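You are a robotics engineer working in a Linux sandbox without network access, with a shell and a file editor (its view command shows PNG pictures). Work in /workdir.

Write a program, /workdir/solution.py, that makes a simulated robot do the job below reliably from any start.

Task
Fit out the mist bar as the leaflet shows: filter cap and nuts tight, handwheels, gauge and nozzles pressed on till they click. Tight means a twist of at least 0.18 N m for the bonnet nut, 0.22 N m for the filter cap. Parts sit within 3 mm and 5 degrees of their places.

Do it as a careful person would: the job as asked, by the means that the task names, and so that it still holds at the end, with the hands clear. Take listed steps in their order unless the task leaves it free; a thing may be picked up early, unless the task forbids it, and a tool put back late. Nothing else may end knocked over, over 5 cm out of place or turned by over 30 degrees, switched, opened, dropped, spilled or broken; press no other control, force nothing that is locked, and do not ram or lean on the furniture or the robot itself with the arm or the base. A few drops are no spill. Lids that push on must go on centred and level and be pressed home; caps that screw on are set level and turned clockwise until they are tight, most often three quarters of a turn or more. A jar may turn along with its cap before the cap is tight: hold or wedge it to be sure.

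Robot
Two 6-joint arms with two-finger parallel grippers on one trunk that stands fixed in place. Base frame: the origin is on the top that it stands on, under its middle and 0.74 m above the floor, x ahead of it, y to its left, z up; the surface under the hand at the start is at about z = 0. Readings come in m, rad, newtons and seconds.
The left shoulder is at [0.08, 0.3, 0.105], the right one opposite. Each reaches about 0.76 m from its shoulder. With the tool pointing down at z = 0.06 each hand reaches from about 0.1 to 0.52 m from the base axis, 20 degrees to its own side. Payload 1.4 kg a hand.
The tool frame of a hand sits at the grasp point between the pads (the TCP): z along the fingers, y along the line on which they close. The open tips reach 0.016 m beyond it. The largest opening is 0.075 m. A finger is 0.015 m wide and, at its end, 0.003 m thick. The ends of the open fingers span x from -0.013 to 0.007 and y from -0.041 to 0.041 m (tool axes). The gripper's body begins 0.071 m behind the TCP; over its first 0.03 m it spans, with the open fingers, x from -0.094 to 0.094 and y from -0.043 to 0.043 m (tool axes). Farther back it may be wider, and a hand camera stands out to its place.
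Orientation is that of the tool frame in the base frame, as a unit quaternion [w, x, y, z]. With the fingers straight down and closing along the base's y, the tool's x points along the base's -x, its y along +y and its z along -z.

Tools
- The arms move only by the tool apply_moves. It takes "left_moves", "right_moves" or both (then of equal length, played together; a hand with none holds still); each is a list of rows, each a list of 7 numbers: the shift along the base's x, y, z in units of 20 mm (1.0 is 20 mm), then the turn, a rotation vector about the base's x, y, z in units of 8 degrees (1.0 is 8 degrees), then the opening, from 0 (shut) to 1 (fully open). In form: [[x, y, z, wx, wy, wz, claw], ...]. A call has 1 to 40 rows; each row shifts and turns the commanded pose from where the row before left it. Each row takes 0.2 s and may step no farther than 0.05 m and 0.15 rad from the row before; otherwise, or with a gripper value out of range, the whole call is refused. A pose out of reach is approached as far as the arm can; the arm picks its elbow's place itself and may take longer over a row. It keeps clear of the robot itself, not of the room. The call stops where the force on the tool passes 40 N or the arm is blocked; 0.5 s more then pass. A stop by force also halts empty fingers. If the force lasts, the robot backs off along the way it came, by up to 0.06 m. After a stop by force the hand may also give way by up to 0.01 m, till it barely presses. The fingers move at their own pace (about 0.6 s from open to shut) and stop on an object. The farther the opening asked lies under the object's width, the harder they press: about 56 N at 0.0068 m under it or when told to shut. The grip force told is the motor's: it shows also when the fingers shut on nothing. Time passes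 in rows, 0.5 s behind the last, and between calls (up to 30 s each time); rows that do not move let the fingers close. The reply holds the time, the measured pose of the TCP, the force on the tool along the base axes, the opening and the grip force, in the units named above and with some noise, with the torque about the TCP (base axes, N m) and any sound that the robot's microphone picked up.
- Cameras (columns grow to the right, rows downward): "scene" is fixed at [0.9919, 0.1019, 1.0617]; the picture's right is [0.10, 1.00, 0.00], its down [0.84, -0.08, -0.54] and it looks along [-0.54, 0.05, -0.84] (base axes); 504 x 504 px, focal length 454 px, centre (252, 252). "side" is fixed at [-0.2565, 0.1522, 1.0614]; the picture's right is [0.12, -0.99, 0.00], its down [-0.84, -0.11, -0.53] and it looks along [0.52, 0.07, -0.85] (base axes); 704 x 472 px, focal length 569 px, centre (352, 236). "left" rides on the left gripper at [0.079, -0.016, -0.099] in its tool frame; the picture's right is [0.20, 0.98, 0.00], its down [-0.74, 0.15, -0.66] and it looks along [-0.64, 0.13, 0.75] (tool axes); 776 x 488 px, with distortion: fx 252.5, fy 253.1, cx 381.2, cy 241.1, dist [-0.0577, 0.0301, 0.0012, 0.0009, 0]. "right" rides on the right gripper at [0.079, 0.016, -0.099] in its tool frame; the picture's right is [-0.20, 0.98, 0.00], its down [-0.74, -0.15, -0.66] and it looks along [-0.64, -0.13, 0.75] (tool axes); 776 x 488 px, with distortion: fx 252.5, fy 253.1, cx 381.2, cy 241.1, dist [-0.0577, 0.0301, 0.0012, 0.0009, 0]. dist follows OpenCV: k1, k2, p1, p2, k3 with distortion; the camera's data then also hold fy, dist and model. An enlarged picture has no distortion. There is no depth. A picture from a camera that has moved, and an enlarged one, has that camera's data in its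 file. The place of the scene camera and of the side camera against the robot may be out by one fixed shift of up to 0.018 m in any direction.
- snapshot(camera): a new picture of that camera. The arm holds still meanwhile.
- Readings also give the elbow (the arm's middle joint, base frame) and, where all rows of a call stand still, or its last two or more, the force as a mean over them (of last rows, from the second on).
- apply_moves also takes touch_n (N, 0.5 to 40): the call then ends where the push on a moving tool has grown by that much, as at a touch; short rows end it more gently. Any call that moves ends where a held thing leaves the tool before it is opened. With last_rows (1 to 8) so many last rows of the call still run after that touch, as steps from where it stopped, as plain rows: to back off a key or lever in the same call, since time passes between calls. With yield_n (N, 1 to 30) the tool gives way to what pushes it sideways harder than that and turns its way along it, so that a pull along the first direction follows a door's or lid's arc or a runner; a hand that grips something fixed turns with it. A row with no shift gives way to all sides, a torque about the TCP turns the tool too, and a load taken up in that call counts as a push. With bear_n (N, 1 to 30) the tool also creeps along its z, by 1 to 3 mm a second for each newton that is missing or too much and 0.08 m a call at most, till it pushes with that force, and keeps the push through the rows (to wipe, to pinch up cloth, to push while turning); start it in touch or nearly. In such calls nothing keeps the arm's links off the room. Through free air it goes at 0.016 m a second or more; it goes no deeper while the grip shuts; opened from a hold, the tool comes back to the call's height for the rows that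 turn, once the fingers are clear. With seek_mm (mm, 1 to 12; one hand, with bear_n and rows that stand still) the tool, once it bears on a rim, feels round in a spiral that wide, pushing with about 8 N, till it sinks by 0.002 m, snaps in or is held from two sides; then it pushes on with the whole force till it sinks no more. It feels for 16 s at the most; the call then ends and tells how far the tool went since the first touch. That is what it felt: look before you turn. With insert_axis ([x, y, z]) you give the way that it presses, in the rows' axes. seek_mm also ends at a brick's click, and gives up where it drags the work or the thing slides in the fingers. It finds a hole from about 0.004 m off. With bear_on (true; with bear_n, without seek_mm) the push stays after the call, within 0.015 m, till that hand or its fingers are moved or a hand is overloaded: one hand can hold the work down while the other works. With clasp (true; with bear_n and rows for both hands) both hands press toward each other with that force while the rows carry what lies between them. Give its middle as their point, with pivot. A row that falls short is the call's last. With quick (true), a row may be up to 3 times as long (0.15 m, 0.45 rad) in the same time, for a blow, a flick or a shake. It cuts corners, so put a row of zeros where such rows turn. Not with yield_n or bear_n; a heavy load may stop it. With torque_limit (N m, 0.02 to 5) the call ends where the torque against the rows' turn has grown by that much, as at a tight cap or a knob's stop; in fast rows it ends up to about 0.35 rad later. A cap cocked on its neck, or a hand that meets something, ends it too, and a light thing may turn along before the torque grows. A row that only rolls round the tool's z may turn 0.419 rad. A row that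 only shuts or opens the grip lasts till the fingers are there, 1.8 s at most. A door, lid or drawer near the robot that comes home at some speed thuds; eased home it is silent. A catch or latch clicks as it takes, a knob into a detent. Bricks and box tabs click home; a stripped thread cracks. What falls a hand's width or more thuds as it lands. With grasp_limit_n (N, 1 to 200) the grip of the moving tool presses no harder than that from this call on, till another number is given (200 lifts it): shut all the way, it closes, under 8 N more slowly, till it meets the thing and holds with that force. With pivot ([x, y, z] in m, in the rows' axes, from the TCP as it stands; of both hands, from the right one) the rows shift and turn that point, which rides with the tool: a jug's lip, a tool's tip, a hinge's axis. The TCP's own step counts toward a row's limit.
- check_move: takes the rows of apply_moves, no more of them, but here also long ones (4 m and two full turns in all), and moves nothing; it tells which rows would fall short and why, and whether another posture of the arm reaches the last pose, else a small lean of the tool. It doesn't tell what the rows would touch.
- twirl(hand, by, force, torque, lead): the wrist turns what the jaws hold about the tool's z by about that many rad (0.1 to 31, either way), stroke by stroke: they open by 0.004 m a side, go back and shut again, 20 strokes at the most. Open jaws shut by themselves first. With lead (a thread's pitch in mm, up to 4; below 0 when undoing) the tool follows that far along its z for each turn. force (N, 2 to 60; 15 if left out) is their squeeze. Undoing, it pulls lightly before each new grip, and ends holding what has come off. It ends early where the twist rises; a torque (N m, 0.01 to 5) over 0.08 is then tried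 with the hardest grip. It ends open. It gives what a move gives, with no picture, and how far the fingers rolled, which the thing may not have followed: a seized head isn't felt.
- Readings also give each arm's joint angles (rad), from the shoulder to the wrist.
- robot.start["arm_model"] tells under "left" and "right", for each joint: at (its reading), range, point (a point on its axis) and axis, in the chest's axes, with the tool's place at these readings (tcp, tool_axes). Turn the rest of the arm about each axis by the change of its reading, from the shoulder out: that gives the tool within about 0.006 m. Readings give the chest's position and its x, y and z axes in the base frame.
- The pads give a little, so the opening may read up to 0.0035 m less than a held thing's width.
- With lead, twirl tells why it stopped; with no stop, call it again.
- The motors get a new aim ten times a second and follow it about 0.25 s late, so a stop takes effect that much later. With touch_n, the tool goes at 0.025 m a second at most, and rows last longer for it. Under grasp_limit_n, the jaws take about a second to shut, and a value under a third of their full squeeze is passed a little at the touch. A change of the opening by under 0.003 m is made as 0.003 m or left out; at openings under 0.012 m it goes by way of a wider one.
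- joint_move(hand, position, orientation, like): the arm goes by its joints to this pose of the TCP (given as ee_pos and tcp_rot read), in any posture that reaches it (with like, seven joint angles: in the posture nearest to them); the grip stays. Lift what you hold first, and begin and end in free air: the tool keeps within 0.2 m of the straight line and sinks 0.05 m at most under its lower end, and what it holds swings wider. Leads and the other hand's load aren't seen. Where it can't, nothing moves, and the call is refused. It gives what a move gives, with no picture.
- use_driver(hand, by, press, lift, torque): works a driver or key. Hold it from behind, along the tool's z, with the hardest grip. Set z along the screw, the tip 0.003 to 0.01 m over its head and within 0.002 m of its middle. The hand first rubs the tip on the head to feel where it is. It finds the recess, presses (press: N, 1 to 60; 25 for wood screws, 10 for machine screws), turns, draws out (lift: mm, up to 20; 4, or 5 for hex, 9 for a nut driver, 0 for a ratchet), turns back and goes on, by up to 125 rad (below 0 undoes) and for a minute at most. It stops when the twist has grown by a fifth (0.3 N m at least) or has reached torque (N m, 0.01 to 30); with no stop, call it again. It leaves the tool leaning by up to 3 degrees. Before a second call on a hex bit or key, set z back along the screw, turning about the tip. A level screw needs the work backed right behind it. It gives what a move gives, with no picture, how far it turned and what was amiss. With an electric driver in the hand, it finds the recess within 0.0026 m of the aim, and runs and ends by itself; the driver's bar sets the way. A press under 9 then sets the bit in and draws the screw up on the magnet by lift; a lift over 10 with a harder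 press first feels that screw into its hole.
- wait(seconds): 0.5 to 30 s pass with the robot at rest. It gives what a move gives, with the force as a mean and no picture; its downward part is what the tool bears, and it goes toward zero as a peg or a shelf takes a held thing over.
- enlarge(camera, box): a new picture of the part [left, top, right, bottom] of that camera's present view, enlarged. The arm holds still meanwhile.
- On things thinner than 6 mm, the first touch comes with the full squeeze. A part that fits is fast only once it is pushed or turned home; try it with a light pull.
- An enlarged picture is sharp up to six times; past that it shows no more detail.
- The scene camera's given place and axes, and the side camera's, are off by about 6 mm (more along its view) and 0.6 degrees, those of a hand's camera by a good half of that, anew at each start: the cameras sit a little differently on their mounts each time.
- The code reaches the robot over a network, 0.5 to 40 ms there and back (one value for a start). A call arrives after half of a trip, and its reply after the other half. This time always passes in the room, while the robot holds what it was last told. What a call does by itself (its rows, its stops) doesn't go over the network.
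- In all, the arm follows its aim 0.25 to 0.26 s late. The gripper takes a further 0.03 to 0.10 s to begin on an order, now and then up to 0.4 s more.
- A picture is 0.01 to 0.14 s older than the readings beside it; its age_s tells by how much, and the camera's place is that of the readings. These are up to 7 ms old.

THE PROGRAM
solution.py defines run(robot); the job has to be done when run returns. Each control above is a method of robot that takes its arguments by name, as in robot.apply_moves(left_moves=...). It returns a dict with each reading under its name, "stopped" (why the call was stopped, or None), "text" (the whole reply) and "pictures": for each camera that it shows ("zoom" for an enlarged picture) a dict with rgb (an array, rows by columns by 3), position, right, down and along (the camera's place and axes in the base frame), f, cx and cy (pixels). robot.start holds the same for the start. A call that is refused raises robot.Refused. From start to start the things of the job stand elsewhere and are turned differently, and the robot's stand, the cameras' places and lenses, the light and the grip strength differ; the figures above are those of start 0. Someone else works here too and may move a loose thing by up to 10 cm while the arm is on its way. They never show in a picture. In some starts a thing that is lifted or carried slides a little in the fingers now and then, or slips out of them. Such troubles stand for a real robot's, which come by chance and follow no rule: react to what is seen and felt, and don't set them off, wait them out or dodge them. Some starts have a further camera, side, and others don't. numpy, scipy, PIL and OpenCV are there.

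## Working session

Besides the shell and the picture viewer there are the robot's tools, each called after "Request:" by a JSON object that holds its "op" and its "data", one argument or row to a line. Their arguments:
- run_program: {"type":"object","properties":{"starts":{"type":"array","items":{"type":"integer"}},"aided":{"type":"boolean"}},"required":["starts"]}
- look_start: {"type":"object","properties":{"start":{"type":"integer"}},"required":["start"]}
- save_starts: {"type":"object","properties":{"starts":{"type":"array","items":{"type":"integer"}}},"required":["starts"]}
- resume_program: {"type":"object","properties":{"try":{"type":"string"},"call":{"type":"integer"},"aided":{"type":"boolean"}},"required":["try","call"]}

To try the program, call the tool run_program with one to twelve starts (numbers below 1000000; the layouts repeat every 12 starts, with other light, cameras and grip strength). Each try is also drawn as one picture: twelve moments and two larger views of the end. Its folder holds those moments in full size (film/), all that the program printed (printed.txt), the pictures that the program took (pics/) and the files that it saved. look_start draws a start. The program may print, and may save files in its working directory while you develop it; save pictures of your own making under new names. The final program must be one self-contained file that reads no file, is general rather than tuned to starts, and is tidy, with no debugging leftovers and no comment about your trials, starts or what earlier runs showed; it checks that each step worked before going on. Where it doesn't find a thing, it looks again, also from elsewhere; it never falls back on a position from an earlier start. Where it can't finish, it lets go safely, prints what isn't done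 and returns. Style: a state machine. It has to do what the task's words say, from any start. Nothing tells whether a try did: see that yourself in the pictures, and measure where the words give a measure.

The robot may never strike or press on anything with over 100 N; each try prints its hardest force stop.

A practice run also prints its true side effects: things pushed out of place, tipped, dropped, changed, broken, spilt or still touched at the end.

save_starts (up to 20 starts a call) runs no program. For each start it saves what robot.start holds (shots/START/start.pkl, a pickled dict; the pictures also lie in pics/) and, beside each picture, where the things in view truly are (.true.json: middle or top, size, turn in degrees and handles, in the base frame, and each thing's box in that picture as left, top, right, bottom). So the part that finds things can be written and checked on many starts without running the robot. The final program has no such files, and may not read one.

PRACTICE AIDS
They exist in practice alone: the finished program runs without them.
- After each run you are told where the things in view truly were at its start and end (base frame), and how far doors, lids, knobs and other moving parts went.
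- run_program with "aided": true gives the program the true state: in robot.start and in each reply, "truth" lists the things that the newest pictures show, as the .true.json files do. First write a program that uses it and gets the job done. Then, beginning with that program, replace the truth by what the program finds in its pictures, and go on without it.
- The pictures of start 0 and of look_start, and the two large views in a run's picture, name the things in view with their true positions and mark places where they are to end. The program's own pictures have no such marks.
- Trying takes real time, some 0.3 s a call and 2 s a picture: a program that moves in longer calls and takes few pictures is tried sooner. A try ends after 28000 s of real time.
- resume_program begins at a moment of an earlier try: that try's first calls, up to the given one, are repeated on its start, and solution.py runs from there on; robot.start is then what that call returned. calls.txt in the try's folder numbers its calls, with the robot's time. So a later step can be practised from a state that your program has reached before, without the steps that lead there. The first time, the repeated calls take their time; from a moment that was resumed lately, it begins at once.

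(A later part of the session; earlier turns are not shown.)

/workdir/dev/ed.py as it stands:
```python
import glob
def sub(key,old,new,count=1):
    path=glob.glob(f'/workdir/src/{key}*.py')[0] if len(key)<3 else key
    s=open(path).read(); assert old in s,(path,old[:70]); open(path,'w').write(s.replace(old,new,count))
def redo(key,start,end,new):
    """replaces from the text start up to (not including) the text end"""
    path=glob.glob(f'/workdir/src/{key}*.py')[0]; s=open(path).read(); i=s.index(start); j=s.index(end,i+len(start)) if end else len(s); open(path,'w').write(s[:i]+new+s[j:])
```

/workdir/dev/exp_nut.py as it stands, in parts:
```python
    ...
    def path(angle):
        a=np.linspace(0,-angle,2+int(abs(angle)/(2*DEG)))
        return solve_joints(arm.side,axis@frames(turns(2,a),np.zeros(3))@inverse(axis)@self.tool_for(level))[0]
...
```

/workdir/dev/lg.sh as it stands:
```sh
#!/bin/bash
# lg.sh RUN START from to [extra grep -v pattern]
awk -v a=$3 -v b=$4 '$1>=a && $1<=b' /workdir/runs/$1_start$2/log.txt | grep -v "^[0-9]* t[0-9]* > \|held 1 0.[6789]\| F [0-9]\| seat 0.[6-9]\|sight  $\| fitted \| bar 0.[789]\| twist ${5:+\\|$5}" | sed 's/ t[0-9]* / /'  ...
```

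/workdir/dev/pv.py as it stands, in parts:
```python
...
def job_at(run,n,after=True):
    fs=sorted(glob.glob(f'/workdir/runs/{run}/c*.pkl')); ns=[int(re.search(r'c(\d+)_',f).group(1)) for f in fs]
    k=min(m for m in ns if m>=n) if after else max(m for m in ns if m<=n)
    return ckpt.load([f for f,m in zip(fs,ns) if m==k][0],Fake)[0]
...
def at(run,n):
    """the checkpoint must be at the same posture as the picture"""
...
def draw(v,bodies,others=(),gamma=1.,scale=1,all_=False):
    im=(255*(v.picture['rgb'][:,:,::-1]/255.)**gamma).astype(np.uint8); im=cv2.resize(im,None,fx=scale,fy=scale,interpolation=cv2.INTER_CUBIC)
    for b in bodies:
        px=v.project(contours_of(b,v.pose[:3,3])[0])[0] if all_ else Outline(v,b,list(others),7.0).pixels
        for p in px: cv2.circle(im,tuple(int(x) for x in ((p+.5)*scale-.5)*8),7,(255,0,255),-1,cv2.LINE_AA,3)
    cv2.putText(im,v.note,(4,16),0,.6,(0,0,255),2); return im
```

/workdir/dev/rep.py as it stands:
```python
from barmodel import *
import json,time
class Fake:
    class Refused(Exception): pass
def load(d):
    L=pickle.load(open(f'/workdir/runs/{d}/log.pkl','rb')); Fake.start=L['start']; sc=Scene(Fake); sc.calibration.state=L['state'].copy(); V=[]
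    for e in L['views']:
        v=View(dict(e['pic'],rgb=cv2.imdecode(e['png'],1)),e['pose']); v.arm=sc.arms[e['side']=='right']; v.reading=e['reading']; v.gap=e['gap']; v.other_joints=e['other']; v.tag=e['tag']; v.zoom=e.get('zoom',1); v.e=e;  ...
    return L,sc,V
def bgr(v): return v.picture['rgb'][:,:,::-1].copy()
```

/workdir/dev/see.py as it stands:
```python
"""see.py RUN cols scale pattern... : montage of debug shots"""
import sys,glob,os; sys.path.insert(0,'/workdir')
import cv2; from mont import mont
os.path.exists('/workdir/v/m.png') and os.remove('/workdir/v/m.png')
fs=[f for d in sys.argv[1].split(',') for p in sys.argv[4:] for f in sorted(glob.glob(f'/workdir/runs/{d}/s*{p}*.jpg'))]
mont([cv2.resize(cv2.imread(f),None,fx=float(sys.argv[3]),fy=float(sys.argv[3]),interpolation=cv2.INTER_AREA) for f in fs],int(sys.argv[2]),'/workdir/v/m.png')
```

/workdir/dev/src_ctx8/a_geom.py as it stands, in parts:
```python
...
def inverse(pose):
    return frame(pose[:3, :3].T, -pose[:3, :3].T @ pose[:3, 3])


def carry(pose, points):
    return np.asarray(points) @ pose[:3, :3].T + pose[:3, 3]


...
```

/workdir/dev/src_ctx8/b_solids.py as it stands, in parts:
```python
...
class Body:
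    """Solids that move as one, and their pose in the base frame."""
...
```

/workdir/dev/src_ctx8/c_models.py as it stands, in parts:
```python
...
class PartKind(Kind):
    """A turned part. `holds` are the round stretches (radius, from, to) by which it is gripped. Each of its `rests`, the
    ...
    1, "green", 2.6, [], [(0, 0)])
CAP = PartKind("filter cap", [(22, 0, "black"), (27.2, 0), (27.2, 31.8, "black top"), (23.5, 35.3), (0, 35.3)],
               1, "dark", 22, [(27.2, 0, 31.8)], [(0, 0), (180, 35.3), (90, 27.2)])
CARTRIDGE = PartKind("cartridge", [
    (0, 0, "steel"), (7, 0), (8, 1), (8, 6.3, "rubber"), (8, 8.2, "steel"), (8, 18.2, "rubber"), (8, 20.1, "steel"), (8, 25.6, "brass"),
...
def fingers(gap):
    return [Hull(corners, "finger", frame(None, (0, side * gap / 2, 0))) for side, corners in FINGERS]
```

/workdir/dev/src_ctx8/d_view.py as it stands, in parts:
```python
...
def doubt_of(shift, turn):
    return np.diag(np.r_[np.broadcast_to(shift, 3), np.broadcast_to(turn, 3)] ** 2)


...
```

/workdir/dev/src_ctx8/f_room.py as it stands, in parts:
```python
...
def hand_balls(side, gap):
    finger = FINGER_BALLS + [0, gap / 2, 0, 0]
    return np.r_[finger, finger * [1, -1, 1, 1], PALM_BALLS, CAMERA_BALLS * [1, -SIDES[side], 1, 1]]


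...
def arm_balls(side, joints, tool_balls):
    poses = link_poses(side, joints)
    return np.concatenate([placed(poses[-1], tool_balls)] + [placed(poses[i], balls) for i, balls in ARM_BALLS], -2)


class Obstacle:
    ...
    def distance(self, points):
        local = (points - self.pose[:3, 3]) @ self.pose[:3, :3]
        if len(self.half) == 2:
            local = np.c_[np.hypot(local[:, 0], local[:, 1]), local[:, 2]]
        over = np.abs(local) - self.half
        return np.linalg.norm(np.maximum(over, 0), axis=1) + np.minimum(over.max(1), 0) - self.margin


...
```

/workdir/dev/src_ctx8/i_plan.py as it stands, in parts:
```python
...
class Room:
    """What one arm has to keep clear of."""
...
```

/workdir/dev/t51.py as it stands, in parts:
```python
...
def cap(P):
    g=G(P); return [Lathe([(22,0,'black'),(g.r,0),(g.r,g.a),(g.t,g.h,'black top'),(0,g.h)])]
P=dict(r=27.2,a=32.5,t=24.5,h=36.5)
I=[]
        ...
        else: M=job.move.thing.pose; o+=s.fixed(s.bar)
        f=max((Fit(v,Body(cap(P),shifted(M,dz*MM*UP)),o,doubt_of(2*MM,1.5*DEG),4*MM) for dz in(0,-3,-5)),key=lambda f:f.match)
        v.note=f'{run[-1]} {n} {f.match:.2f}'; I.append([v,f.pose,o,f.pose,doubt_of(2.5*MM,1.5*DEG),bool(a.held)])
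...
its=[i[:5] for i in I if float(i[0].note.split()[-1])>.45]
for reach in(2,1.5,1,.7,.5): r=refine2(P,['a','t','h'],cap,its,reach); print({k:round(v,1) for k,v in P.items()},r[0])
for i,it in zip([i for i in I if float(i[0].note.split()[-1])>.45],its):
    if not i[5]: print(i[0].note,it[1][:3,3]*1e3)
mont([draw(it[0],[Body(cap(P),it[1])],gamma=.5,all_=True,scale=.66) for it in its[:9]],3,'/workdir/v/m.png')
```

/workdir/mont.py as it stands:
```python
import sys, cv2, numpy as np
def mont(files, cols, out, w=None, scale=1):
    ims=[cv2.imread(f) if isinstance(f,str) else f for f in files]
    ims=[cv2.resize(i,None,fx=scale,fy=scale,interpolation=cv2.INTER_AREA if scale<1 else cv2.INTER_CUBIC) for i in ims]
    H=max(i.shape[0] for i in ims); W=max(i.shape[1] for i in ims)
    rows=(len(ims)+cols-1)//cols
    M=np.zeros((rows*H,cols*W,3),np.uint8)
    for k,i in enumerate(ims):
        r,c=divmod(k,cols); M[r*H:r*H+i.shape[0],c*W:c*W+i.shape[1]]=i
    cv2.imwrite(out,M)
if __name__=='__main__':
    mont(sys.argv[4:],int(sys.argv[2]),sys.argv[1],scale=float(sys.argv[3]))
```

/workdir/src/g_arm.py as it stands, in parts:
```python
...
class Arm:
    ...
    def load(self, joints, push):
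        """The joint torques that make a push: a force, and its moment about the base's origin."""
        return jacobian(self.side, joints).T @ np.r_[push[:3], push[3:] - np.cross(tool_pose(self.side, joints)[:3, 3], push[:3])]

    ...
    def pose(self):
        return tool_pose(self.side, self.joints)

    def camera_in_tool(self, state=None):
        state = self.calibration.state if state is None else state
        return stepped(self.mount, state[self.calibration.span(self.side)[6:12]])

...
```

View /workdir/v/m.png

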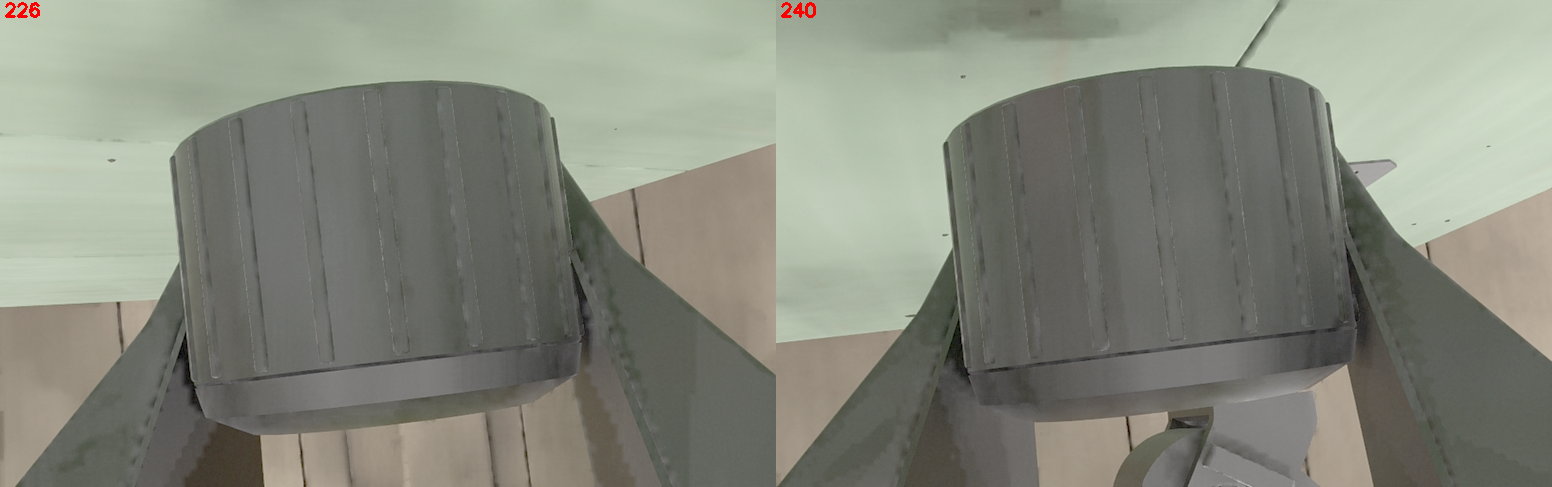

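```bash
cd /workdir/dev; python - <<'EOF'
from ed import *
sub('/workdir/dev/t51.py',"(g.r,g.a),(g.t,g.h,'black top'),(0,g.h)","(g.r,g.a),(g.t,g.b,'black top'),(g.u,g.h),(0,g.h)")
sub('/workdir/dev/t51.py',"P=dict(r=27.2,a=32.5,t=24.5,h=36.5)","P=dict(r=27.,a=32,t=25.7,b=36.3,u=19.5,h=39.3)")
sub('/workdir/dev/t51.py',"['a','t','h']","['a','t','b','u','h']")
sub('/workdir/dev/t51.py',"for dz in(0,-3,-5)","for dz in(0,-3,-5,-8)")
sub('/workdir/dev/t51.py',"doubt_of(2*MM,1.5*DEG),4*MM) for","doubt_of(4*MM,1.5*DEG),4*MM) for")
sub('/workdir/dev/t51.py',"scale=.66) for it in its[:9]],3","scale=.45) for it in its[:8]],4")
EOF
python t51.py
```

```text
['6 222 0.42', '6 226 0.67', '6 240 0.73', '6 258 0.83', '6 262 0.83', '6 267 0.58', '4 138 0.83', '4 142 0.77', '4 147 0.68', '0 155 0.62', '0 159 0.76', '0 166 0.76']
{'r': 27.0, 'a': 30.5, 't': 26.0, 'b': 35.6, 'u': 19.0, 'h': 39.2} in 0.63 med 0.38
{'r': 27.0, 'a': 28.1, 't': 25.9, 'b': 35.4, 'u': 19.7, 'h': 38.6} in 0.66 med 0.31
{'r': 27.0, 'a': 27.6, 't': 25.8, 'b': 35.2, 'u': 20.0, 'h': 38.2} in 0.70 med 0.33
{'r': 27.0, 'a': 26.5, 't': 25.8, 'b': 35.2, 'u': 20.1, 'h': 38.1} in 0.71 med 0.31
{'r': 27.0, 'a': 25.5, 't': 25.8, 'b': 35.2, 'u': 20.3, 'h': 38.1} in 0.71 med 0.33
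6 258 0.83 [131.2821 110.0464   4.6118]
4 138 0.83 [347.2175 147.0575  -0.6062]
0 155 0.62 [684.2181 387.9108   1.1292]
```

View /workdir/v/m.png

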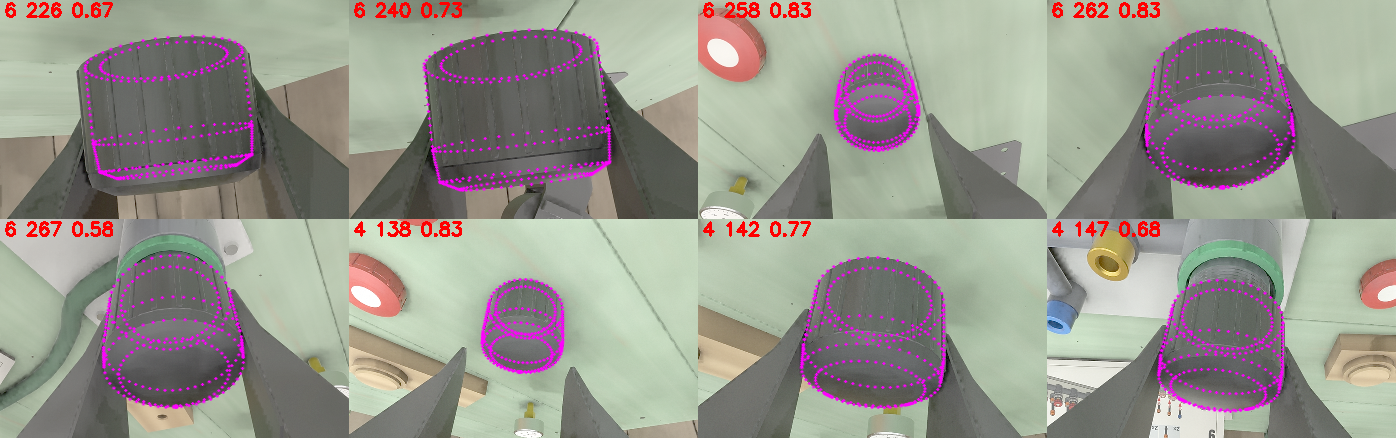

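```bash
cd /workdir; python - <<'EOF'
import sys; sys.path.insert(0,'/workdir/dev')
from ed import *
redo('c','CAP = PartKind(','CARTRIDGE =','''CAP = PartKind("filter cap", [(22, 0, "black"), (27.2, 0), (27.2, 31), (26, 35.4, "black top"), (20.3, 38.4), (0, 38.4)],
               1, "dark", 22, [(27.2, 0, 31)], [(0, 0), (180, 38.4), (90, 27.2)])
''')
import re
for s in (1,4,0):
    cur=[]
    for l in open(f'/workdir/runs/036_start{s}/log.txt'):
        w=l.split()
        if len(w)>3 and w[2]=='thread': cur=[]; head=' '.join(w[3:])
        if len(w)>3 and w[2]=='twist':
            cur.append((float(w[3]),float(w[5]),float(w[7]),float(w[w.index('read')+1])))
        if len(w)>3 and w[2]=='INSPECT' and cur:
            free=[c[3] for c in cur if c[2]<1000] or [0]
            print(s,w[0],w[3],head,'| free max %.2f |'%max(free),' '.join('%.0f/%.0f:%.2f'%(c[0],c[1],c[3]) for c in cur[-5:]),'sum %.0f'%cur[-1][2],l[l.index('['):].split(']')[0]); cur=[]
EOF
dev/lg.sh 036 1 88 135 | cut -c1-120 | head -70
```

```text
1 566 bonnet 4.39 ahead 170 sweep 230 | free max 0.21 | 30/30:0.02 30/30:0.02 30/29:0.09 23/21:0.46 18/14:0.67 sum 1100 [0.2 -0.5 0.2
1 656 bonnet 3.5 ahead 140 sweep 240 | free max 0.11 | 30/30:0.00 30/30:0.02 30/30:0.08 30/28:0.47 18/13:0.72 sum 1100 [0.9 -0.7 0.1
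1 751 bonnet 5.13 ahead 130 sweep 240 | free max 0.10 | 30/30:-0.02 30/30:0.08 29/28:0.22 30/27:0.46 18/13:0.62 sum 1120 [0. -0.1 1.1
4 236 filter 7.06 ahead 100 sweep 130 | free max 0.12 | 30/30:0.04 30/30:0.03 30/30:0.07 30/27:0.69 18/13:0.79 sum 1090 [0.6 -0.2 3.4
4 250 filter 6.31 ahead 100 sweep 140 | free max 1.45 | 30/26:0.66 18/10:1.45 sum 36 [0. 0. 3.5
4 264 filter 6.33 ahead 60 sweep 140 | free max 2.12 | 30/19:2.12 18/13:0.91 sum 32 [0.4 0.5 2.6
4 487 bonnet 5.01 ahead 160 sweep 190 | free max 0.08 | 30/30:0.07 30/30:0.05 30/30:0.15 30/26:0.60 18/13:0.74 sum 1120 [-0.3 0.1 0.5
4 577 bonnet 3.65 ahead 210 sweep 240 | free max 0.11 | 30/30:0.04 30/30:0.06 30/30:0.07 30/25:0.67 18/14:0.50 sum 1110 [0.2 -0.2 0.2
4 670 bonnet 4.88 ahead 180 sweep 230 | free max 0.09 | 30/30:0.08 30/30:0.02 30/30:0.13 20/16:0.55 18/14:0.63 sum 1100 [-0.1 0. 1. 
4 757 bonnet 4.13 ahead 190 sweep 230 | free max 0.13 | 30/30:0.07 30/30:0.04 30/30:0.00 20/17:0.48 18/13:0.82 sum 1110 [0.5 0. 0.6
0 255 filter 8.74 ahead 120 sweep 140 | free max 0.10 | 16/19:0.01 30/30:0.02 30/30:0.04 30/29:0.45 18/14:1.24 sum 1210 [-0.2 0.7 1.2
0 474 bonnet 5.07 ahead 140 sweep 190 | free max 0.13 | 30/29:0.10 30/29:0.04 30/30:0.12 30/27:0.49 18/13:0.83 sum 1100 [0.7 -0.4 1. 
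0 579 bonnet 4.14 ahead 160 sweep 230 | free max 0.08 | 30/30:0.06 30/30:0.01 22/22:0.03 30/26:0.65 18/12:1.01 sum 1100 [-0.3 -0.4 1. 
0 688 bonnet 3.43 ahead 150 sweep 230 | free max 0.09 | 30/30:0.03 30/30:0.00 20/20:0.03 30/27:0.33 18/13:0.82 sum 1110 [-0.6 -0.5 0. 
0 822 bonnet 3.99 ahead 120 sweep 230 | free max 0.10 | 30/30:0.00 19/19:0.07 30/30:0.02 30/27:0.38 18/13:0.82 sum 1110 [0.2 0.4 0.7
90 INSPECT filter screen felt True seen True [-0.1 -0.1 -0. ] [0. 0.3] TRUE [-2. -9.] z[ 40. 102.] yaw 179.0 tilt 0
90 FITTED filter screen
90 MOVE sealing ring [373.6 651.6 31.1] left tilt 39 h [0. -25.4 3. ] skew 0 cost 2.75 seat [-135.  0. 66.2]
92 again sealing ring 0 0.519 0.698 [-1.8 -2. -1.5]
92 again sealing ring 0.012 0.837 0.979 [-4.9 3.2 -5.2]
92 seen [-4.6 3.2 -5.7] blur 1.34 arm off [5.9 -0.7 7.6 12.4 -24.6 1.2]
94 again sealing ring 0 0.568 1 [0.8 0.3 0.3]
102    dip 11.6 left 0.795 calls 6 lead 1.61
103 ring tip [0.5 0.6 -2.2]
105 gap 4.4 width 4.6 force 26.3 [-0.2 0.5 0.4 2.9 1.4 1.5]
107 held 1 0.18 32 [-3.3 0. -0.6 -2.9 -38.8 6.4]
107 held 3 0.23 40 [-4.3 -0.1 -2. 14.8 15.5 -9.9]
107 slid: cost 3.93
110 held 1 0.19 30 [-2.5 -0.8 1.1 -6.7 -24.8 -6.9]
110 held 3 0.26 42 [-4.8 -0.5 2.9 7.4 -105.7 -13.5]
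110 sight [1.6 -0.9 45.9 -7.3 -0.9] TRUE [ 9. 14.] z[111. 117.] yaw 143.0 tilt 0
112 held 1 0.19 31 [-2.7 -0.2 -0.2 -1.3 -11.4 1.1]
112 held 3 0.15 23 [-4. -0.5 0.7 5.7 -35.4 -12.8]
112 sight [-0.4 1.2 31.5 3.8 -12.7] TRUE [ 6. 15.] z[ 93. 114.] yaw 146.0 tilt 13
114 held 1 0.17 28 [-2.6 -0.3 -0.3 0. -14.6 -1.1]
114 held 3 0.21 33 [-5.5 0.3 2.5 14.8 -31.6 -2. ]
114 sight [-0.4 1.5 31.4 4.1 -15.9] TRUE [ 6. 15.] z[ 93. 115.] yaw 147.0 tilt 13
116 held 1 0.17 24 [-1.8 -1. 0.4 -6.2 -40.9 -13.2]
116 held 3 0.16 20 [3. 0.3 2.8 0.1 18.2 5.2]
116 sight [-0.4 1.7 30.2 7. -20. ] TRUE [ 6. 15.] z[ 91. 116.] yaw 147.0 tilt 16
117 SET ASIDE
119 held 1 0.08 15 [-3.1 -0.2 -0.8 -1.9 -26.9 0.3]
119 held 3 0.09 16 [1.3 0.5 -8.3 -2.2 5.6 9.2]
122    dip 22.2 left 22.3 calls 2 lead 1.65
127 again sealing ring 0 0 -0.797 [0. 0. 0.]
127 again sealing ring 0.012 0 -0.138 [20.3 10.6 0. ]
127 again sealing ring None 0 0.49 [14.6 -0.6 0.2]
127 NOT THERE
132 MOVE sealing ring [342.1 675.2 30.8] left tilt 39 h [0. -25.4 3. ] skew 0 cost 2.75 seat [-135.  0. 66.2]
134 again sealing ring 0 0 -0.383 [0. 0. 0.]
134 again sealing ring 0.012 0 -0.171 [9. -12. 0.]
134 again sealing ring None 0 0.0474 [7.4 -2.9 0.2]
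134 NOT THERE
```

```bash
cd /workdir; ls runs/036_start1/s009[2-9]* runs/036_start1/s01[0-2]* | xargs -n1 basename | tr '\n' ' '; python dev/see.py 036_start1 3 0.6 0092_pick 0103_tip 0107_held 0110_held 0112_held 0119_held
```

```text
s0092_pick.jpg s0104_tip.jpg s0107_held.jpg s0110_held.jpg s0110_seat.jpg s0112_held.jpg s0112_seat.jpg s0114_held.jpg s0114_seat.jpg s0116_held.jpg s0116_seat.jpg s0119_held.jpg 
```

View /workdir/v/m.png

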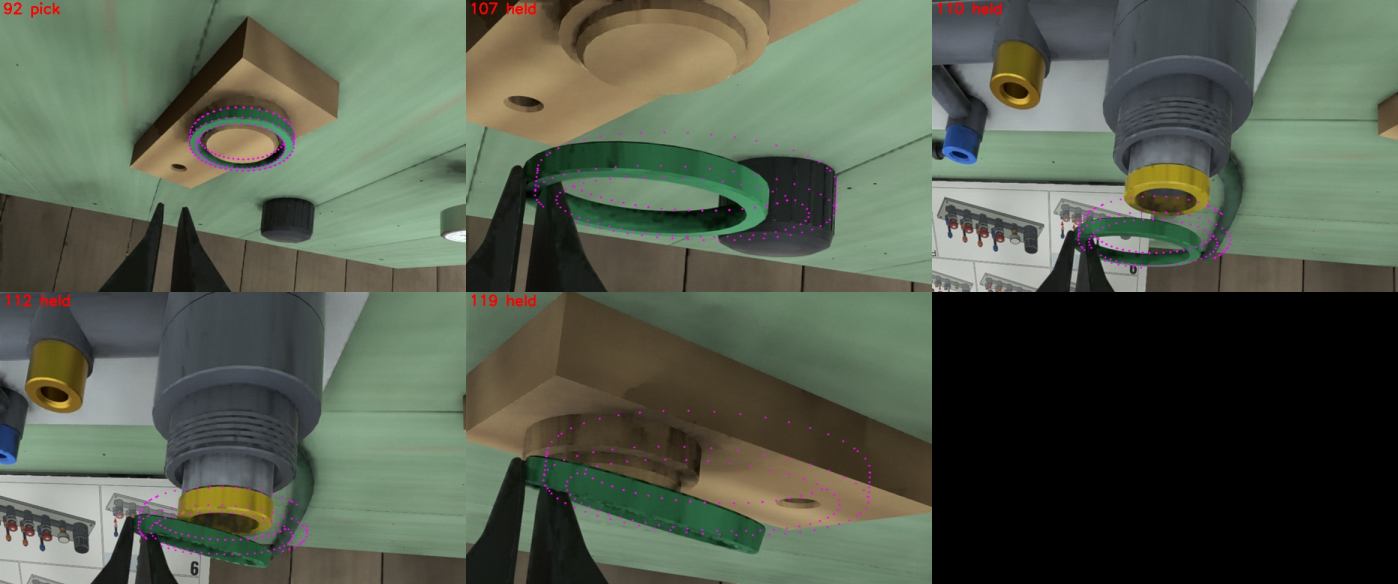

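```bash
cd /workdir/dev; cat > t52.py <<'EOF'
from pv import *
ims=[]
for run,n in (('036_start1',104),('036_start1',107)):
    job,v=at(run,n); a=job.move.arm; th=job.move.thing
    M=v.pose@inverse(a.camera_in_tool())@a.held.in_tool if a.held else th.pose
    T=v.pose@inverse(a.camera_in_tool())
    ims.append(draw(v,[Body(RING.solids,M),Body(fingers(v.gap),T)],gamma=.6))
    print(n,'ring in tool',(inverse(T)@M)[:3,3]*1e3,(inverse(T)@M)[:3,2],a.gap)
mont(ims,2,'/workdir/v/m.png')
EOF
python t52.py; awk '$1>=92 && $1<=107' ../runs/036_start1/log.txt | cut -c1-120
```

```text
104 ring in tool [ 3.8624 24.5283 15.8557] [-0.6318  0.0108 -0.775 ] 0.0092
107 ring in tool [24.6855 25.4    -1.1362] [-0.6333  0.     -0.7739] 0.0044
92 t206 again sealing ring 0 0.519 0.698 [-1.8 -2. -1.5]
92 t206 again sealing ring 0.012 0.837 0.979 [-4.9 3.2 -5.2]
92 t206 seen [-4.6 3.2 -5.7] blur 1.34 arm off [5.9 -0.7 7.6 12.4 -24.6 1.2]
92 t206 > reach_ring
94 t210 again sealing ring 0 0.568 1 [0.8 0.3 0.3]
102 t218    dip 11.6 left 0.795 calls 6 lead 1.61
103 t218 ring tip [0.5 0.6 -2.2]
104 t218 > grasp
105 t220 gap 4.4 width 4.6 force 26.3 [-0.2 0.5 0.4 2.9 1.4 1.5]
107 t222 held 1 0.18 32 [-3.3 0. -0.6 -2.9 -38.8 6.4]
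107 t222 held 3 0.23 40 [-4.3 -0.1 -2. 14.8 15.5 -9.9]
107 t222 sight  
107 t222 > bring
107 t222 slid: cost 3.93
```

View /workdir/v/m.png

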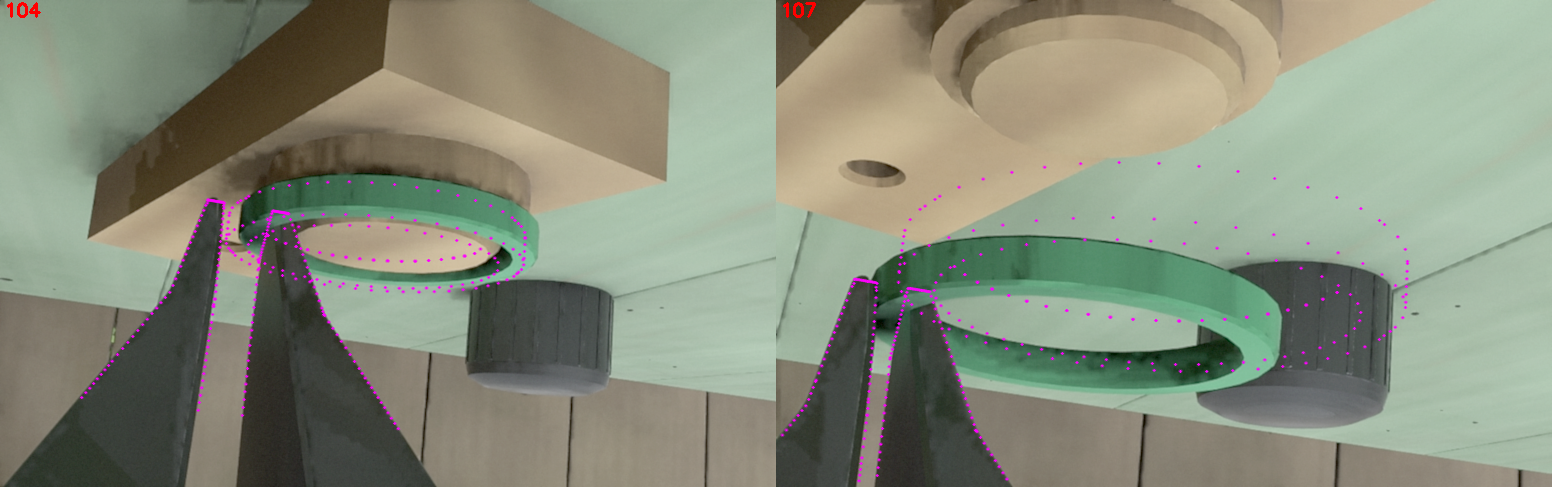

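```bash
cd /workdir; dev/lg.sh 036 1 263 276 | cut -c1-260; grep "cut short" runs/036_start1/log.txt | sed -n '1p;7p;8p' | cut -c1-400; dev/lg.sh 036 1 320 334; grep "cut short" runs/036_start0/log.txt | cut -c1-330 | head -3
```

```text
263 INSPECT cartridge felt True seen True [0. 0.3 -0.7] [0. -0.2] TRUE [-2. -7.] z[41. 99.] yaw 155.0 tilt 0
263 FITTED cartridge
263 MOVE cartridge [52.9 171.8 28.9] left tilt 0 h [0. 0. 44.] skew 0 cost 0.491 seat [0. 0. 40.5]
266 again cartridge 0 0 0.343 [0. 0. 0.]
266 again cartridge 0.012 0.767 0.751 [-1.5 -5.4 1.4]
266 seen [-0.9 -4.9 1.4] blur 1.07 arm off [2.4 4.5 -1.2 -6. -9.7 -0.4]
267 cut short: None ["left hand out of reach, approached as far as the arm can: row 7 (row 7: the arm would meet the robot's body; short by 
267 down [-0.7 0.5 24.3 -9.3 7.5 0. ]
270 cut short: None ["left hand out of reach, approached as far as the arm can: row 1 (row 1: the arm would meet the robot's body; short by 
270    dip 24.3 left 20 calls 1 lead 8.06
272 down [-0.3 1.8 20. 27.9 -4.2 -2.2]
272 MISSED
275 again cartridge 0 0.779 0.752 [-0.1 1. 0.5]
275 MOVE cartridge [51.9 167.8 30.9] left tilt 7.5 h [0. 0. 44.] skew 0 cost 0.5 seat [0. 0. 40.5]
267 t492 cut short: None ["left hand out of reach, approached as far as the arm can: row 7 (row 7: the arm would meet the robot's body; short by 0.005 m and 0.0 rad)"]
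326 t582 cut short: None ["left hand out of reach, approached as far as the arm can: row 2 (row 2: the arm would meet the robot's body; short by 0.007 m and 0.035 rad)"]
328 t584 cut short: None ["left hand out of reach, approached as far as the arm can: row 5 (row 5: the arm would meet the robot's body; short by 0.009 m and 0.035 rad)"]
326 cut short: None ["left hand out of reach, approached as far as the arm can: row 2 (row 2: the arm would meet the robot's body; short by 
328 cut short: None ["left hand out of reach, approached as far as the arm can: row 5 (row 5: the arm would meet the robot's body; short by 
333 INSPECT cartridge felt True seen True [0.4 -0.1 0.3] [-0.2 -0.1] TRUE [-2. -7.] z[40. 99.] yaw 118.0 tilt 1
333 FITTED cartridge
333 MOVE cartridge [52.8 169.4 32.6] left tilt 0 h [0. 0. 44.] skew 0 cost 3.16 seat [70. 0. 40.5]
1165 t2272 cut short: None ['left hand out of reach, approached as far as the arm can: row 1 (row 1: joint 4 at its end (1 is at the shoulder); short by 0.004 m and 0.017 rad)']
1282 t2448 cut short: stopped in row 7 (right hand): the arm was blocked; the commanded pose is now the measured one []
1284 t2452 cut short: stopped in row 12 (right hand): the arm was blocked; the commanded pose is now the measured one []
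```

```bash
cd /workdir; awk '$1>=1024 && $1<=1135' runs/036_start0/log.txt | grep -v "held 1 0.[6789]\| seat 0.[6-9]\|sight  $\| > \|   dip" | sed 's/ t[0-9]* / /' | cut -c1-150 | head -70
```

```text
1024 fitted 0 0.735 50.5 [0.5 -0.3 0.4 7. 3.5 -0. ]
1024 INSPECT gauge felt True seen True [-0.1 0.6 0.4] [0.1 0.4] 
1024 FITTED gauge
1024 MOVE blue nozzle [192.4 40.7 8.5] left tilt -67.5 h [0. 0. 69.1] skew 0 cost 7.68 seat [0. 66. 35.3]
1026 again blue nozzle 0 0 0.101 [0. 0. 0.]
1026 again blue nozzle 0.012 0.624 0.698 [-7.1 2.3 0.5]
1026 seen [-6.3 0.9 -0.2] blur 1.21 arm off [8.5 -5.3 7.2 -2.5 -16. 14.6]
1027 down [-1.2 0.3 3.7 -4. 2.7 -7.5]
1031 down [-3.7 3.4 -0.1 16.6 19.2 -8.4]
1032 gap 18.6 width 20 force 56 [-0.2 0.3 0.1 1.3 0.9 0. ]
1034 held 1 0.48 63 [0.1 1.2 -3.7 -6.2 -18.3 -15.2]
1034 slid: cost 5.21
1036 bar 0.6 64 slip [0.9 0.2 0.7]
1037 seat 0.58 40 [-0.1 1.2 0.3]
1037 sight [0.9 2.2 29.1 0.5 -11.3] TRUE [-2.  3.] z[ 65. 145.] yaw -154.0 tilt 1
1039 seat 0.53 44 [-0.5 -0.7 0.2]
1039 sight [1.3 -0.3 19.4 8.7 14.7] TRUE [-2.  2.] z[ 54. 135.] yaw -154.0 tilt 1
1045 nudged [0.3 0.3 21.7 13.9 12.2]
1053 dipped [-2.5 -2.9 18.4 44.6 71.1] depth -4.01
1054 pushed [-1.7 -4.9 14.4 36.7 82. ] depth -0.0354
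1055 seat 0.56 54 [-2.3 -2.5 0.9]
1055 sight [0.8 -2.8 13.8 35. 86.9] TRUE [-2.  1.] z[ 49. 131.] yaw -154.0 tilt 5
1057 seat 0.59 63 [0. 0.3 0.3]
1057 sight [1.8 -2.7 29.1 21.4 84.2] TRUE [-0.  1.] z[ 65. 146.] yaw -154.0 tilt 5
1059 seat 0.55 46 [2.9 2.4 -0.6]
1059 sight [-3.6 -3.4 25.1 4.4 5.1] TRUE [-7. -1.] z[ 61. 141.] yaw -154.0 tilt 1
1061 sight [1.3 2.2 22.3 -6. 7.3] TRUE [-2.  3.] z[ 58. 139.] yaw -154.0 tilt 0
1063 nudged [0.4 -2.1 26.7 5.4 36.7]
1074 dipped [-0.8 -5.5 13.1 30.5 116.9] depth 1.31
1075 pushed [0.1 -6.7 13.5 24.5 126.5] depth 0.931
1076 seat 0.44 49 [-0. -1.8 0.4]
1076 sight [0.2 -5.2 13. 20.5 130. ] TRUE [-2.  0.] z[ 49. 131.] yaw -154.0 tilt 7
1078 seat 0.49 56 [-0.1 0.6 -0.2]
1078 sight [1.3 -6. 27.6 5.6 140.6] TRUE [-2. -1.] z[ 63. 145.] yaw -154.0 tilt 8
1080 seat 0.49 40 [2.7 2.7 -0.6]
1080 sight [-3.2 -3.9 24.6 -2. 2.8] TRUE [-6. -2.] z[ 61. 141.] yaw -154.0 tilt 1
1082 sight [1.6 0.5 20.1 -4.2 12.9] TRUE [-2.  2.] z[ 57. 137.] yaw -154.0 tilt 1
1085 nudged [0.4 0.4 22.5 8.7 15.3]
1094 dipped [-0.7 -2.4 12.1 21.1 67.6] depth 2.3
1095 pushed [-0.8 -3. 12.6 22.8 71.8] depth 1.81
1096 seat 0.48 43 [-0.3 -1.3 -0.1]
1096 sight [-0.5 -1.8 12.7 20.4 73.1] TRUE [-2.  2.] z[ 49. 131.] yaw -154.0 tilt 4
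1098 sight [0.3 -2.3 26.1 10.1 78.7] TRUE [-2.  2.] z[ 63. 144.] yaw -154.0 tilt 4
1100 seat 0.59 47 [0.5 0.4 0. ]
1100 sight [-0.7 -0.3 22.7 19.3 12.7] TRUE [-2.  2.] z[ 60. 141.] yaw -154.0 tilt 2
1106 nudged [0.7 -0.8 23.1 4. 18.1]
1117 dipped [-0.6 -3.1 12.3 34.4 86.3] depth 2.1
1118 pushed [-0.1 -3.4 12.2 37.6 89. ] depth 2.19
1119 seat 0.57 53 [0. -1.3 0.2]
1119 sight [-0.1 -2.1 12. 35.4 90.3] TRUE [-1.  2.] z[ 49. 131.] yaw -155.0 tilt 6
1121 SET ASIDE
1135 again blue nozzle 0 0.857 0.49 [0.8 -0.3 -0.3]
1135 MOVE blue nozzle [345.7 302.7 39.9] left tilt 22.5 h [0. 0. 61.6] skew 0 cost 0.431 seat [0. 66. 35.3]
```

```bash
cd /workdir/dev; cat topview.py | head -30; cat > t53.py <<'EOF'
from pv import *
import sys
run,n=sys.argv[1],int(sys.argv[2]); job=job_at(run,n); a=job.move.arm; sc=job.scene
R=Room(sc,a); hb=hand_balls(a.side,a.gap); B=arm_balls(a.side,a.joints,hb)
print('joints',np.round(a.joints,2),'tool',np.round(a.pose[:3,3]*1e3),'lowest',np.round((B[:,2]-B[:,3]).min()*1e3,1),np.round(B[np.argmin(B[:,2]-B[:,3])]*1e3))
d=sorted((( (o.distance(B[:,:3])-B[:,3]).min(),i) for i,o in enumerate(R.things)))[:4]
for v,i in d:
    o=R.things[i]; k=np.argmin(o.distance(B[:,:3])-B[:,3]); print(round(v*1e3,1),'obst at',np.round(carry(inverse(sc.bar),o.pose[:3,3])*1e3),np.round(o.half*1e3),'ball',np.round(hb[k]*1e3) if k<len(hb) else ('arm',k-len(hb)))
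print([(t.kind.name,np.round(t.middle*1e3)) for t in sc.loose])
EOF
python t53.py 036_start0 1056; python t53.py 036_start0 1077; python see.py 036_start0 2 .6 1055_seat 1119_seat
```

```text
from rep import *
def top(sc,centre,half=.42,px=420,hands=()):
    im=np.full((px,px,3),235,np.uint8); k=px/2/half
    P=lambda p:(int(px/2-(p[1]-centre[1])*k),int(px/2-(p[0]-centre[0])*k))
    R=Room(sc,sc.arms[0])
    for o in sorted(R.things+R.foot+R.robot[:5],key=lambda o:o.pose[2,3]+o.extent[2]):
        h=o.half[[0,-2,-1]]
        pts=np.array(list(itertools.product(*zip(-h,h)))) if len(o.half)==3 else np.array([(h[0]*math.cos(a),h[0]*math.sin(a),z) for a in np.arange(12)*math.pi/6 for z in(-h[2],h[2])])
        z=min(o.pose[2,3]+o.extent[2],.12)/.12
        cv2.fillConvexPoly(im,cv2.convexHull(np.array([P(p) for p in carry(o.pose,pts)])),(int(200-160*z),int(200-120*z),int(200-40*z)))
    for t in sc.loose:
        if t.kind in PARTS: cv2.putText(im,t.kind.name.split()[-1][:3],P(t.middle),0,.35,(0,90,0))
    for side in SIDES:
        for r in (.465,.68): cv2.circle(im,P(shoulder(side)),int(r*k),(255,150,150),1)
        cv2.circle(im,P(shoulder(side)),4,(255,0,0),-1)
    for balls in hands:
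        for b in balls: cv2.circle(im,P(b),max(1,int(b[3]*k)),(0,0,0),1)
    return im
joints [-0.72  0.87  1.13  1.31 -1.19  1.48] tool [510. 132. 134.] lowest 65.6 [464.  57.  73.   7.]
16.1 obst at [140.   0.  96.] [19.  8.] ball [-81. -34. -80.  14.]
19.0 obst at [70. -0. 96.] [19.  8.] ball [-48. -24. -55.  13.]
21.8 obst at [140.   0.  65.] [18.  8.] ball [-81. -34. -80.  14.]
23.7 obst at [70. 66. 30.] [12. 19.] ball [-88. -17. -60.   7.]
[('leaflet', array([ 560., -101.,  135.])), ('orange nozzle', array([417., -17.,   9.])), ('orange nozzle', array([219., -13.,   9.])), ('big rack', array([ 236., -134.,   13.])), ('blue nozzle', array([ 355., -336.,   10.])), ('ring rack', array([780., 323.,  15.]))]
joints [-0.72  0.9   1.09  1.37 -1.19  1.48] tool [511. 133. 133.] lowest 63.5 [473.  49.  70.   6.]
14.9 obst at [140.   0.  96.] [19.  8.] ball [-81. -34. -80.  14.]
18.2 obst at [70. -0. 96.] [19.  8.] ball [-60. -24. -56.  12.]
21.3 obst at [140.   0.  65.] [18.  8.] ball [-81. -34. -80.  14.]
21.3 obst at [70. 66. 30.] [12. 19.] ball [-88.  17. -60.   7.]
[('leaflet', array([ 560., -101.,  135.])), ('orange nozzle', array([417., -17.,   9.])), ('orange nozzle', array([219., -13.,   9.])), ('big rack', array([ 236., -134.,   13.])), ('blue nozzle', array([ 355., -336.,   10.])), ('ring rack', array([780., 323.,  15.]))]
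```

View /workdir/v/m.png

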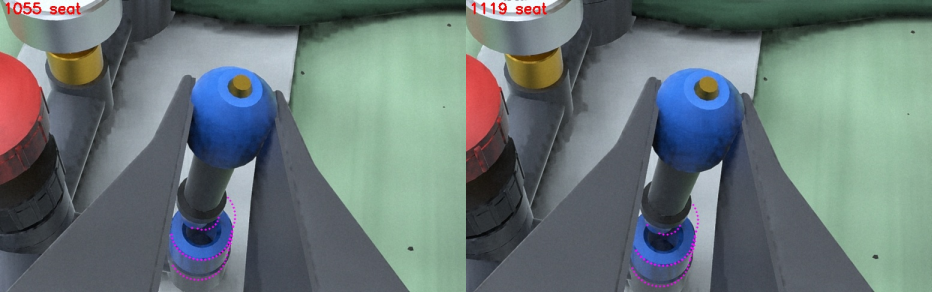

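```bash
cd /workdir/dev; cat spy.py | head -40; cat > jl.py <<'EOF'
"""jl.py RUN from to side: joint readings per call"""
import pickle,sys,numpy as np
L=pickle.load(open(f'/workdir/runs/{sys.argv[1]}/log.pkl','rb'))['log']; a,b=int(sys.argv[2]),int(sys.argv[3]); s=sys.argv[4]; q0=None
for i,e in enumerate(L,1):
    if a<=i<=b:
        r=e.get('reply',e); 
        if s+'_joint angles' in r:
            q=np.array(r[s+'_joint angles'])[[0,1,3,4,5,6]]; q0=q if q0 is None else q0
            print(i,np.round((q-q0)*1e3).astype(int),np.round(np.array(r[s+'_ee_pos'])*1e3,1),r[s+'_contact_force'])
EOF
python jl.py 036_start0 1038 1056 left; awk '$1>=1045 && $1<=1054' ../runs/036_start0/log.txt | cut -c1-100
```

```text
"""Practice-only instrumentation."""
import pickle,time,cv2,numpy as np
class Spy:
    def __init__(s,robot): s.robot=robot; s.start=robot.start; s.Refused=robot.Refused; s.log=[]; s.n=0; s.t=0; s.spent=0; s.last=robot.start
    def __getattr__(s,name):
        def call(**k):
            t=time.time(); r=getattr(s.robot,name)(**k); s.spent+=time.time()-t; s.n+=1; s.t=r.get('time_s',s.t); s.last=r; s.truth=r.get('truth',getattr(s,'truth',None))
            s.log.append(dict(n=s.n,name=name,args=k,r={a:b for a,b in r.items() if a not in('pictures',)}))
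            return r
        return call
def keep_view(view,tag,store,scene):
    p={k:v for k,v in view.picture.items() if k!='rgb'}
    store.append(dict(tag=tag,pic=p,png=cv2.imencode('.png',view.picture['rgb'])[1],pose=view.pose.copy(),side=view.arm.side,zoom=view.zoom,reading=view.reading,gap=view.gap,other=view.other_joints,state=scene.calibration.state.copy()))
1045 t2113 nudged [0.3 0.3 21.7 13.9 12.2]
1052 t2119    dip 12.8 left 4.14 calls 7 lead 1.49
1053 t2120 dipped [-2.5 -2.9 18.4 44.6 71.1] depth -4.01
1054 t2122 pushed [-1.7 -4.9 14.4 36.7 82. ] depth -0.0354
```

```bash
cd /workdir/dev; sed -i "s/e.get('reply',e)/e['r']/" jl.py; python jl.py 036_start0 1038 1056 left; python - <<'EOF'
import pickle,numpy as np
L=pickle.load(open('/workdir/runs/036_start0/log.pkl','rb'))['log']
for e in L[1044:1050]: print(e['n'],np.round(np.array(e['args']['left_moves'])[:,:6]*[20,20,20,140,140,140],1).tolist())
EOF
```

```text
1038 [0 0 0 0 0 0] [509.  138.3 123.4] [-0.7, 0.0, -1.5]
1040 [ 0 -2 -3  2  5  0] [509.5 138.2 125.3] [-2.3, 2.5, -1.8]
1041 [-1 -2 -3  2  5  0] [509.6 138.2 125.6] [-1.3, 2.1, -1.3]
1042 [-1 -2 -3  4  5  0] [509.7 138.2 125.8] [-1.7, 3.5, -2.4]
1043 [-1 -2 -5  4  5  0] [509.5 138.4 125.9] [-2.5, 4.1, -1.9]
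1044 [-1 -2 -6  5  5  0] [509.7 138.5 126.3] [-1.9, 3.6, -2.4]
1045 [-1 -2 -6  5  5  0] [509.7 138.3 126.5] [-2.5, 4.2, -2.1]
1046 [ 0  0 -6 11  5  0] [509.2 138.3 125.7] [-2.9, 5.3, 1.0]
1047 [-1 10 -6 11  5  0] [509.4 138.5 121.6] [-4.4, 6.4, 0.2]
1048 [-1 19 -6 11  7  0] [509.8 138.2 117.8] [-4.2, 5.7, 1.3]
1049 [ 0 24 -6 14 17  0] [509.8 138.1 117.6] [-4.9, 7.9, 1.9]
1050 [  0  30 -10  19  24   0] [510.  137.8 117.4] [-5.7, 8.6, 2.3]
1051 [  2  40 -20  33  33   2] [510.2 137.1 117.1] [-5.4, 7.3, 2.5]
1052 [  2  42 -20  33  38   2] [510.3 136.7 116.9] [-4.1, 6.0, 4.2]
1053 [  4  38 -38  61  40   9] [510.1 136.5 123.1] [-3.9, 7.1, -1.2]
1054 [  6  49 -38  72  28  16] [508.6 136.6 117.3] [-1.2, -0.4, 2.3]
1056 [  6  33 -87 138  17  23] [508.3 135.9 134.5] [1.7, -2.6, 1.5]
1045 [[1.8, -0.9, 2.5, -2.2, -23.6, -0.5], [0.0, 0.0, 0.0, 0.0, 0.0, 0.0], [0.0, 0.0, 0.0, 0.0, 0.0, 0.0], [-1.8, 1.0, -2.4, 0.6, 24.8, 1.0]]
1046 [[-0.2, -0.2, -15.4, 23.7, 33.6, -0.0], [0.0, 0.0, 0.0, 0.0, 0.0, 0.0]]
1047 [[0.0, -0.0, -5.0, 7.6, 8.9, -0.0], [0.0, 0.0, 0.0, 0.0, 0.0, 0.0]]
1048 [[-0.0, 0.0, -5.0, 7.6, 8.9, 0.0], [0.0, 0.0, 0.0, 0.0, 0.0, 0.0]]
1049 [[-0.0, 0.0, -4.0, 6.2, 7.2, 0.0], [0.0, 0.0, 0.0, 0.0, 0.0, 0.0]]
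1050 [[-0.1, 0.1, -3.9, 6.0, 7.0, -0.0], [0.0, 0.0, 0.0, 0.0, 0.0, 0.0]]
```

```bash
cd /workdir/dev; cat > t54.py <<'EOF'
from pv import *
for run,ns in (('036_start0',(59,255,474,822,1024,1045,1247)),('036_start4',(58,264,757,1129)),('036_start1',(58,263,751,1185))):
    for n in ns:
        job=job_at(run,n); a=job.move.arm if job.move else job.scene.arms[run[-1]=='4']
        print(run[-1],n,a.side[0],'sag',np.round(a.sag*1e3),'stick',np.round(a.stickiness,2))
EOF
python t54.py
```

```text
0 59 l sag [ 2.  0. -4.  1.  1.  1.] stick [1.07 1.07 1.07 1.1  0.98 0.81]
0 255 l sag [ 3. -2. -7.  2.  4.  2.] stick [1.02 1.02 1.12 1.14 1.03 1.03]
0 474 l sag [ -1. -10.  10. -10.   3.  -8.] stick [0.82 0.96 1.07 0.95 0.7  1.3 ]
0 822 l sag [ -3.  -9.  10. -10.  -0. -10.] stick [1.06 1.17 1.8  0.93 0.73 1.54]
0 1024 l sag [  4.  -7.   7. -10.   1.  -6.] stick [1.14 1.18 1.37 1.68 0.87 1.01]
0 1045 l sag [  4.  -7.  10. -10.  -2.  -7.] stick [1.04 1.19 1.34 1.8  1.   0.74]
0 1247 l sag [ 4. -7.  8. -8. -2. -3.] stick [0.94 1.17 1.22 1.59 0.98 0.82]
4 58 l sag [-1.  0. -3. -0. -0. -0.] stick [0.91 0.94 0.93 0.84 1.18 0.94]
4 264 l sag [ 0. -6.  4. -6. -1.  1.] stick [1.1  1.1  1.22 1.19 1.28 1.02]
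4 757 r sag [ 2. -8.  4. -4.  0.  0.] stick [1.11 0.88 0.99 1.37 0.9  0.99]
4 1129 r sag [ 1. -2.  1. -3. -3. -0.] stick [1.5  0.86 0.85 1.08 0.93 0.7 ]
1 58 l sag [ 2. -1. -3.  1.  1.  3.] stick [1.28 0.98 1.05 0.85 1.05 1.03]
1 263 l sag [ 1. -6. -1. -2.  5.  0.] stick [1.41 1.01 1.11 0.8  0.89 1.14]
1 751 l sag [-7. -2. -4.  2.  1. -6.] stick [1.17 1.62 1.25 0.97 0.66 1.44]
1 1185 l sag [ 1. -9. 10. -5.  2. -0.] stick [1.78 1.25 1.01 1.03 0.78 1.07]
```

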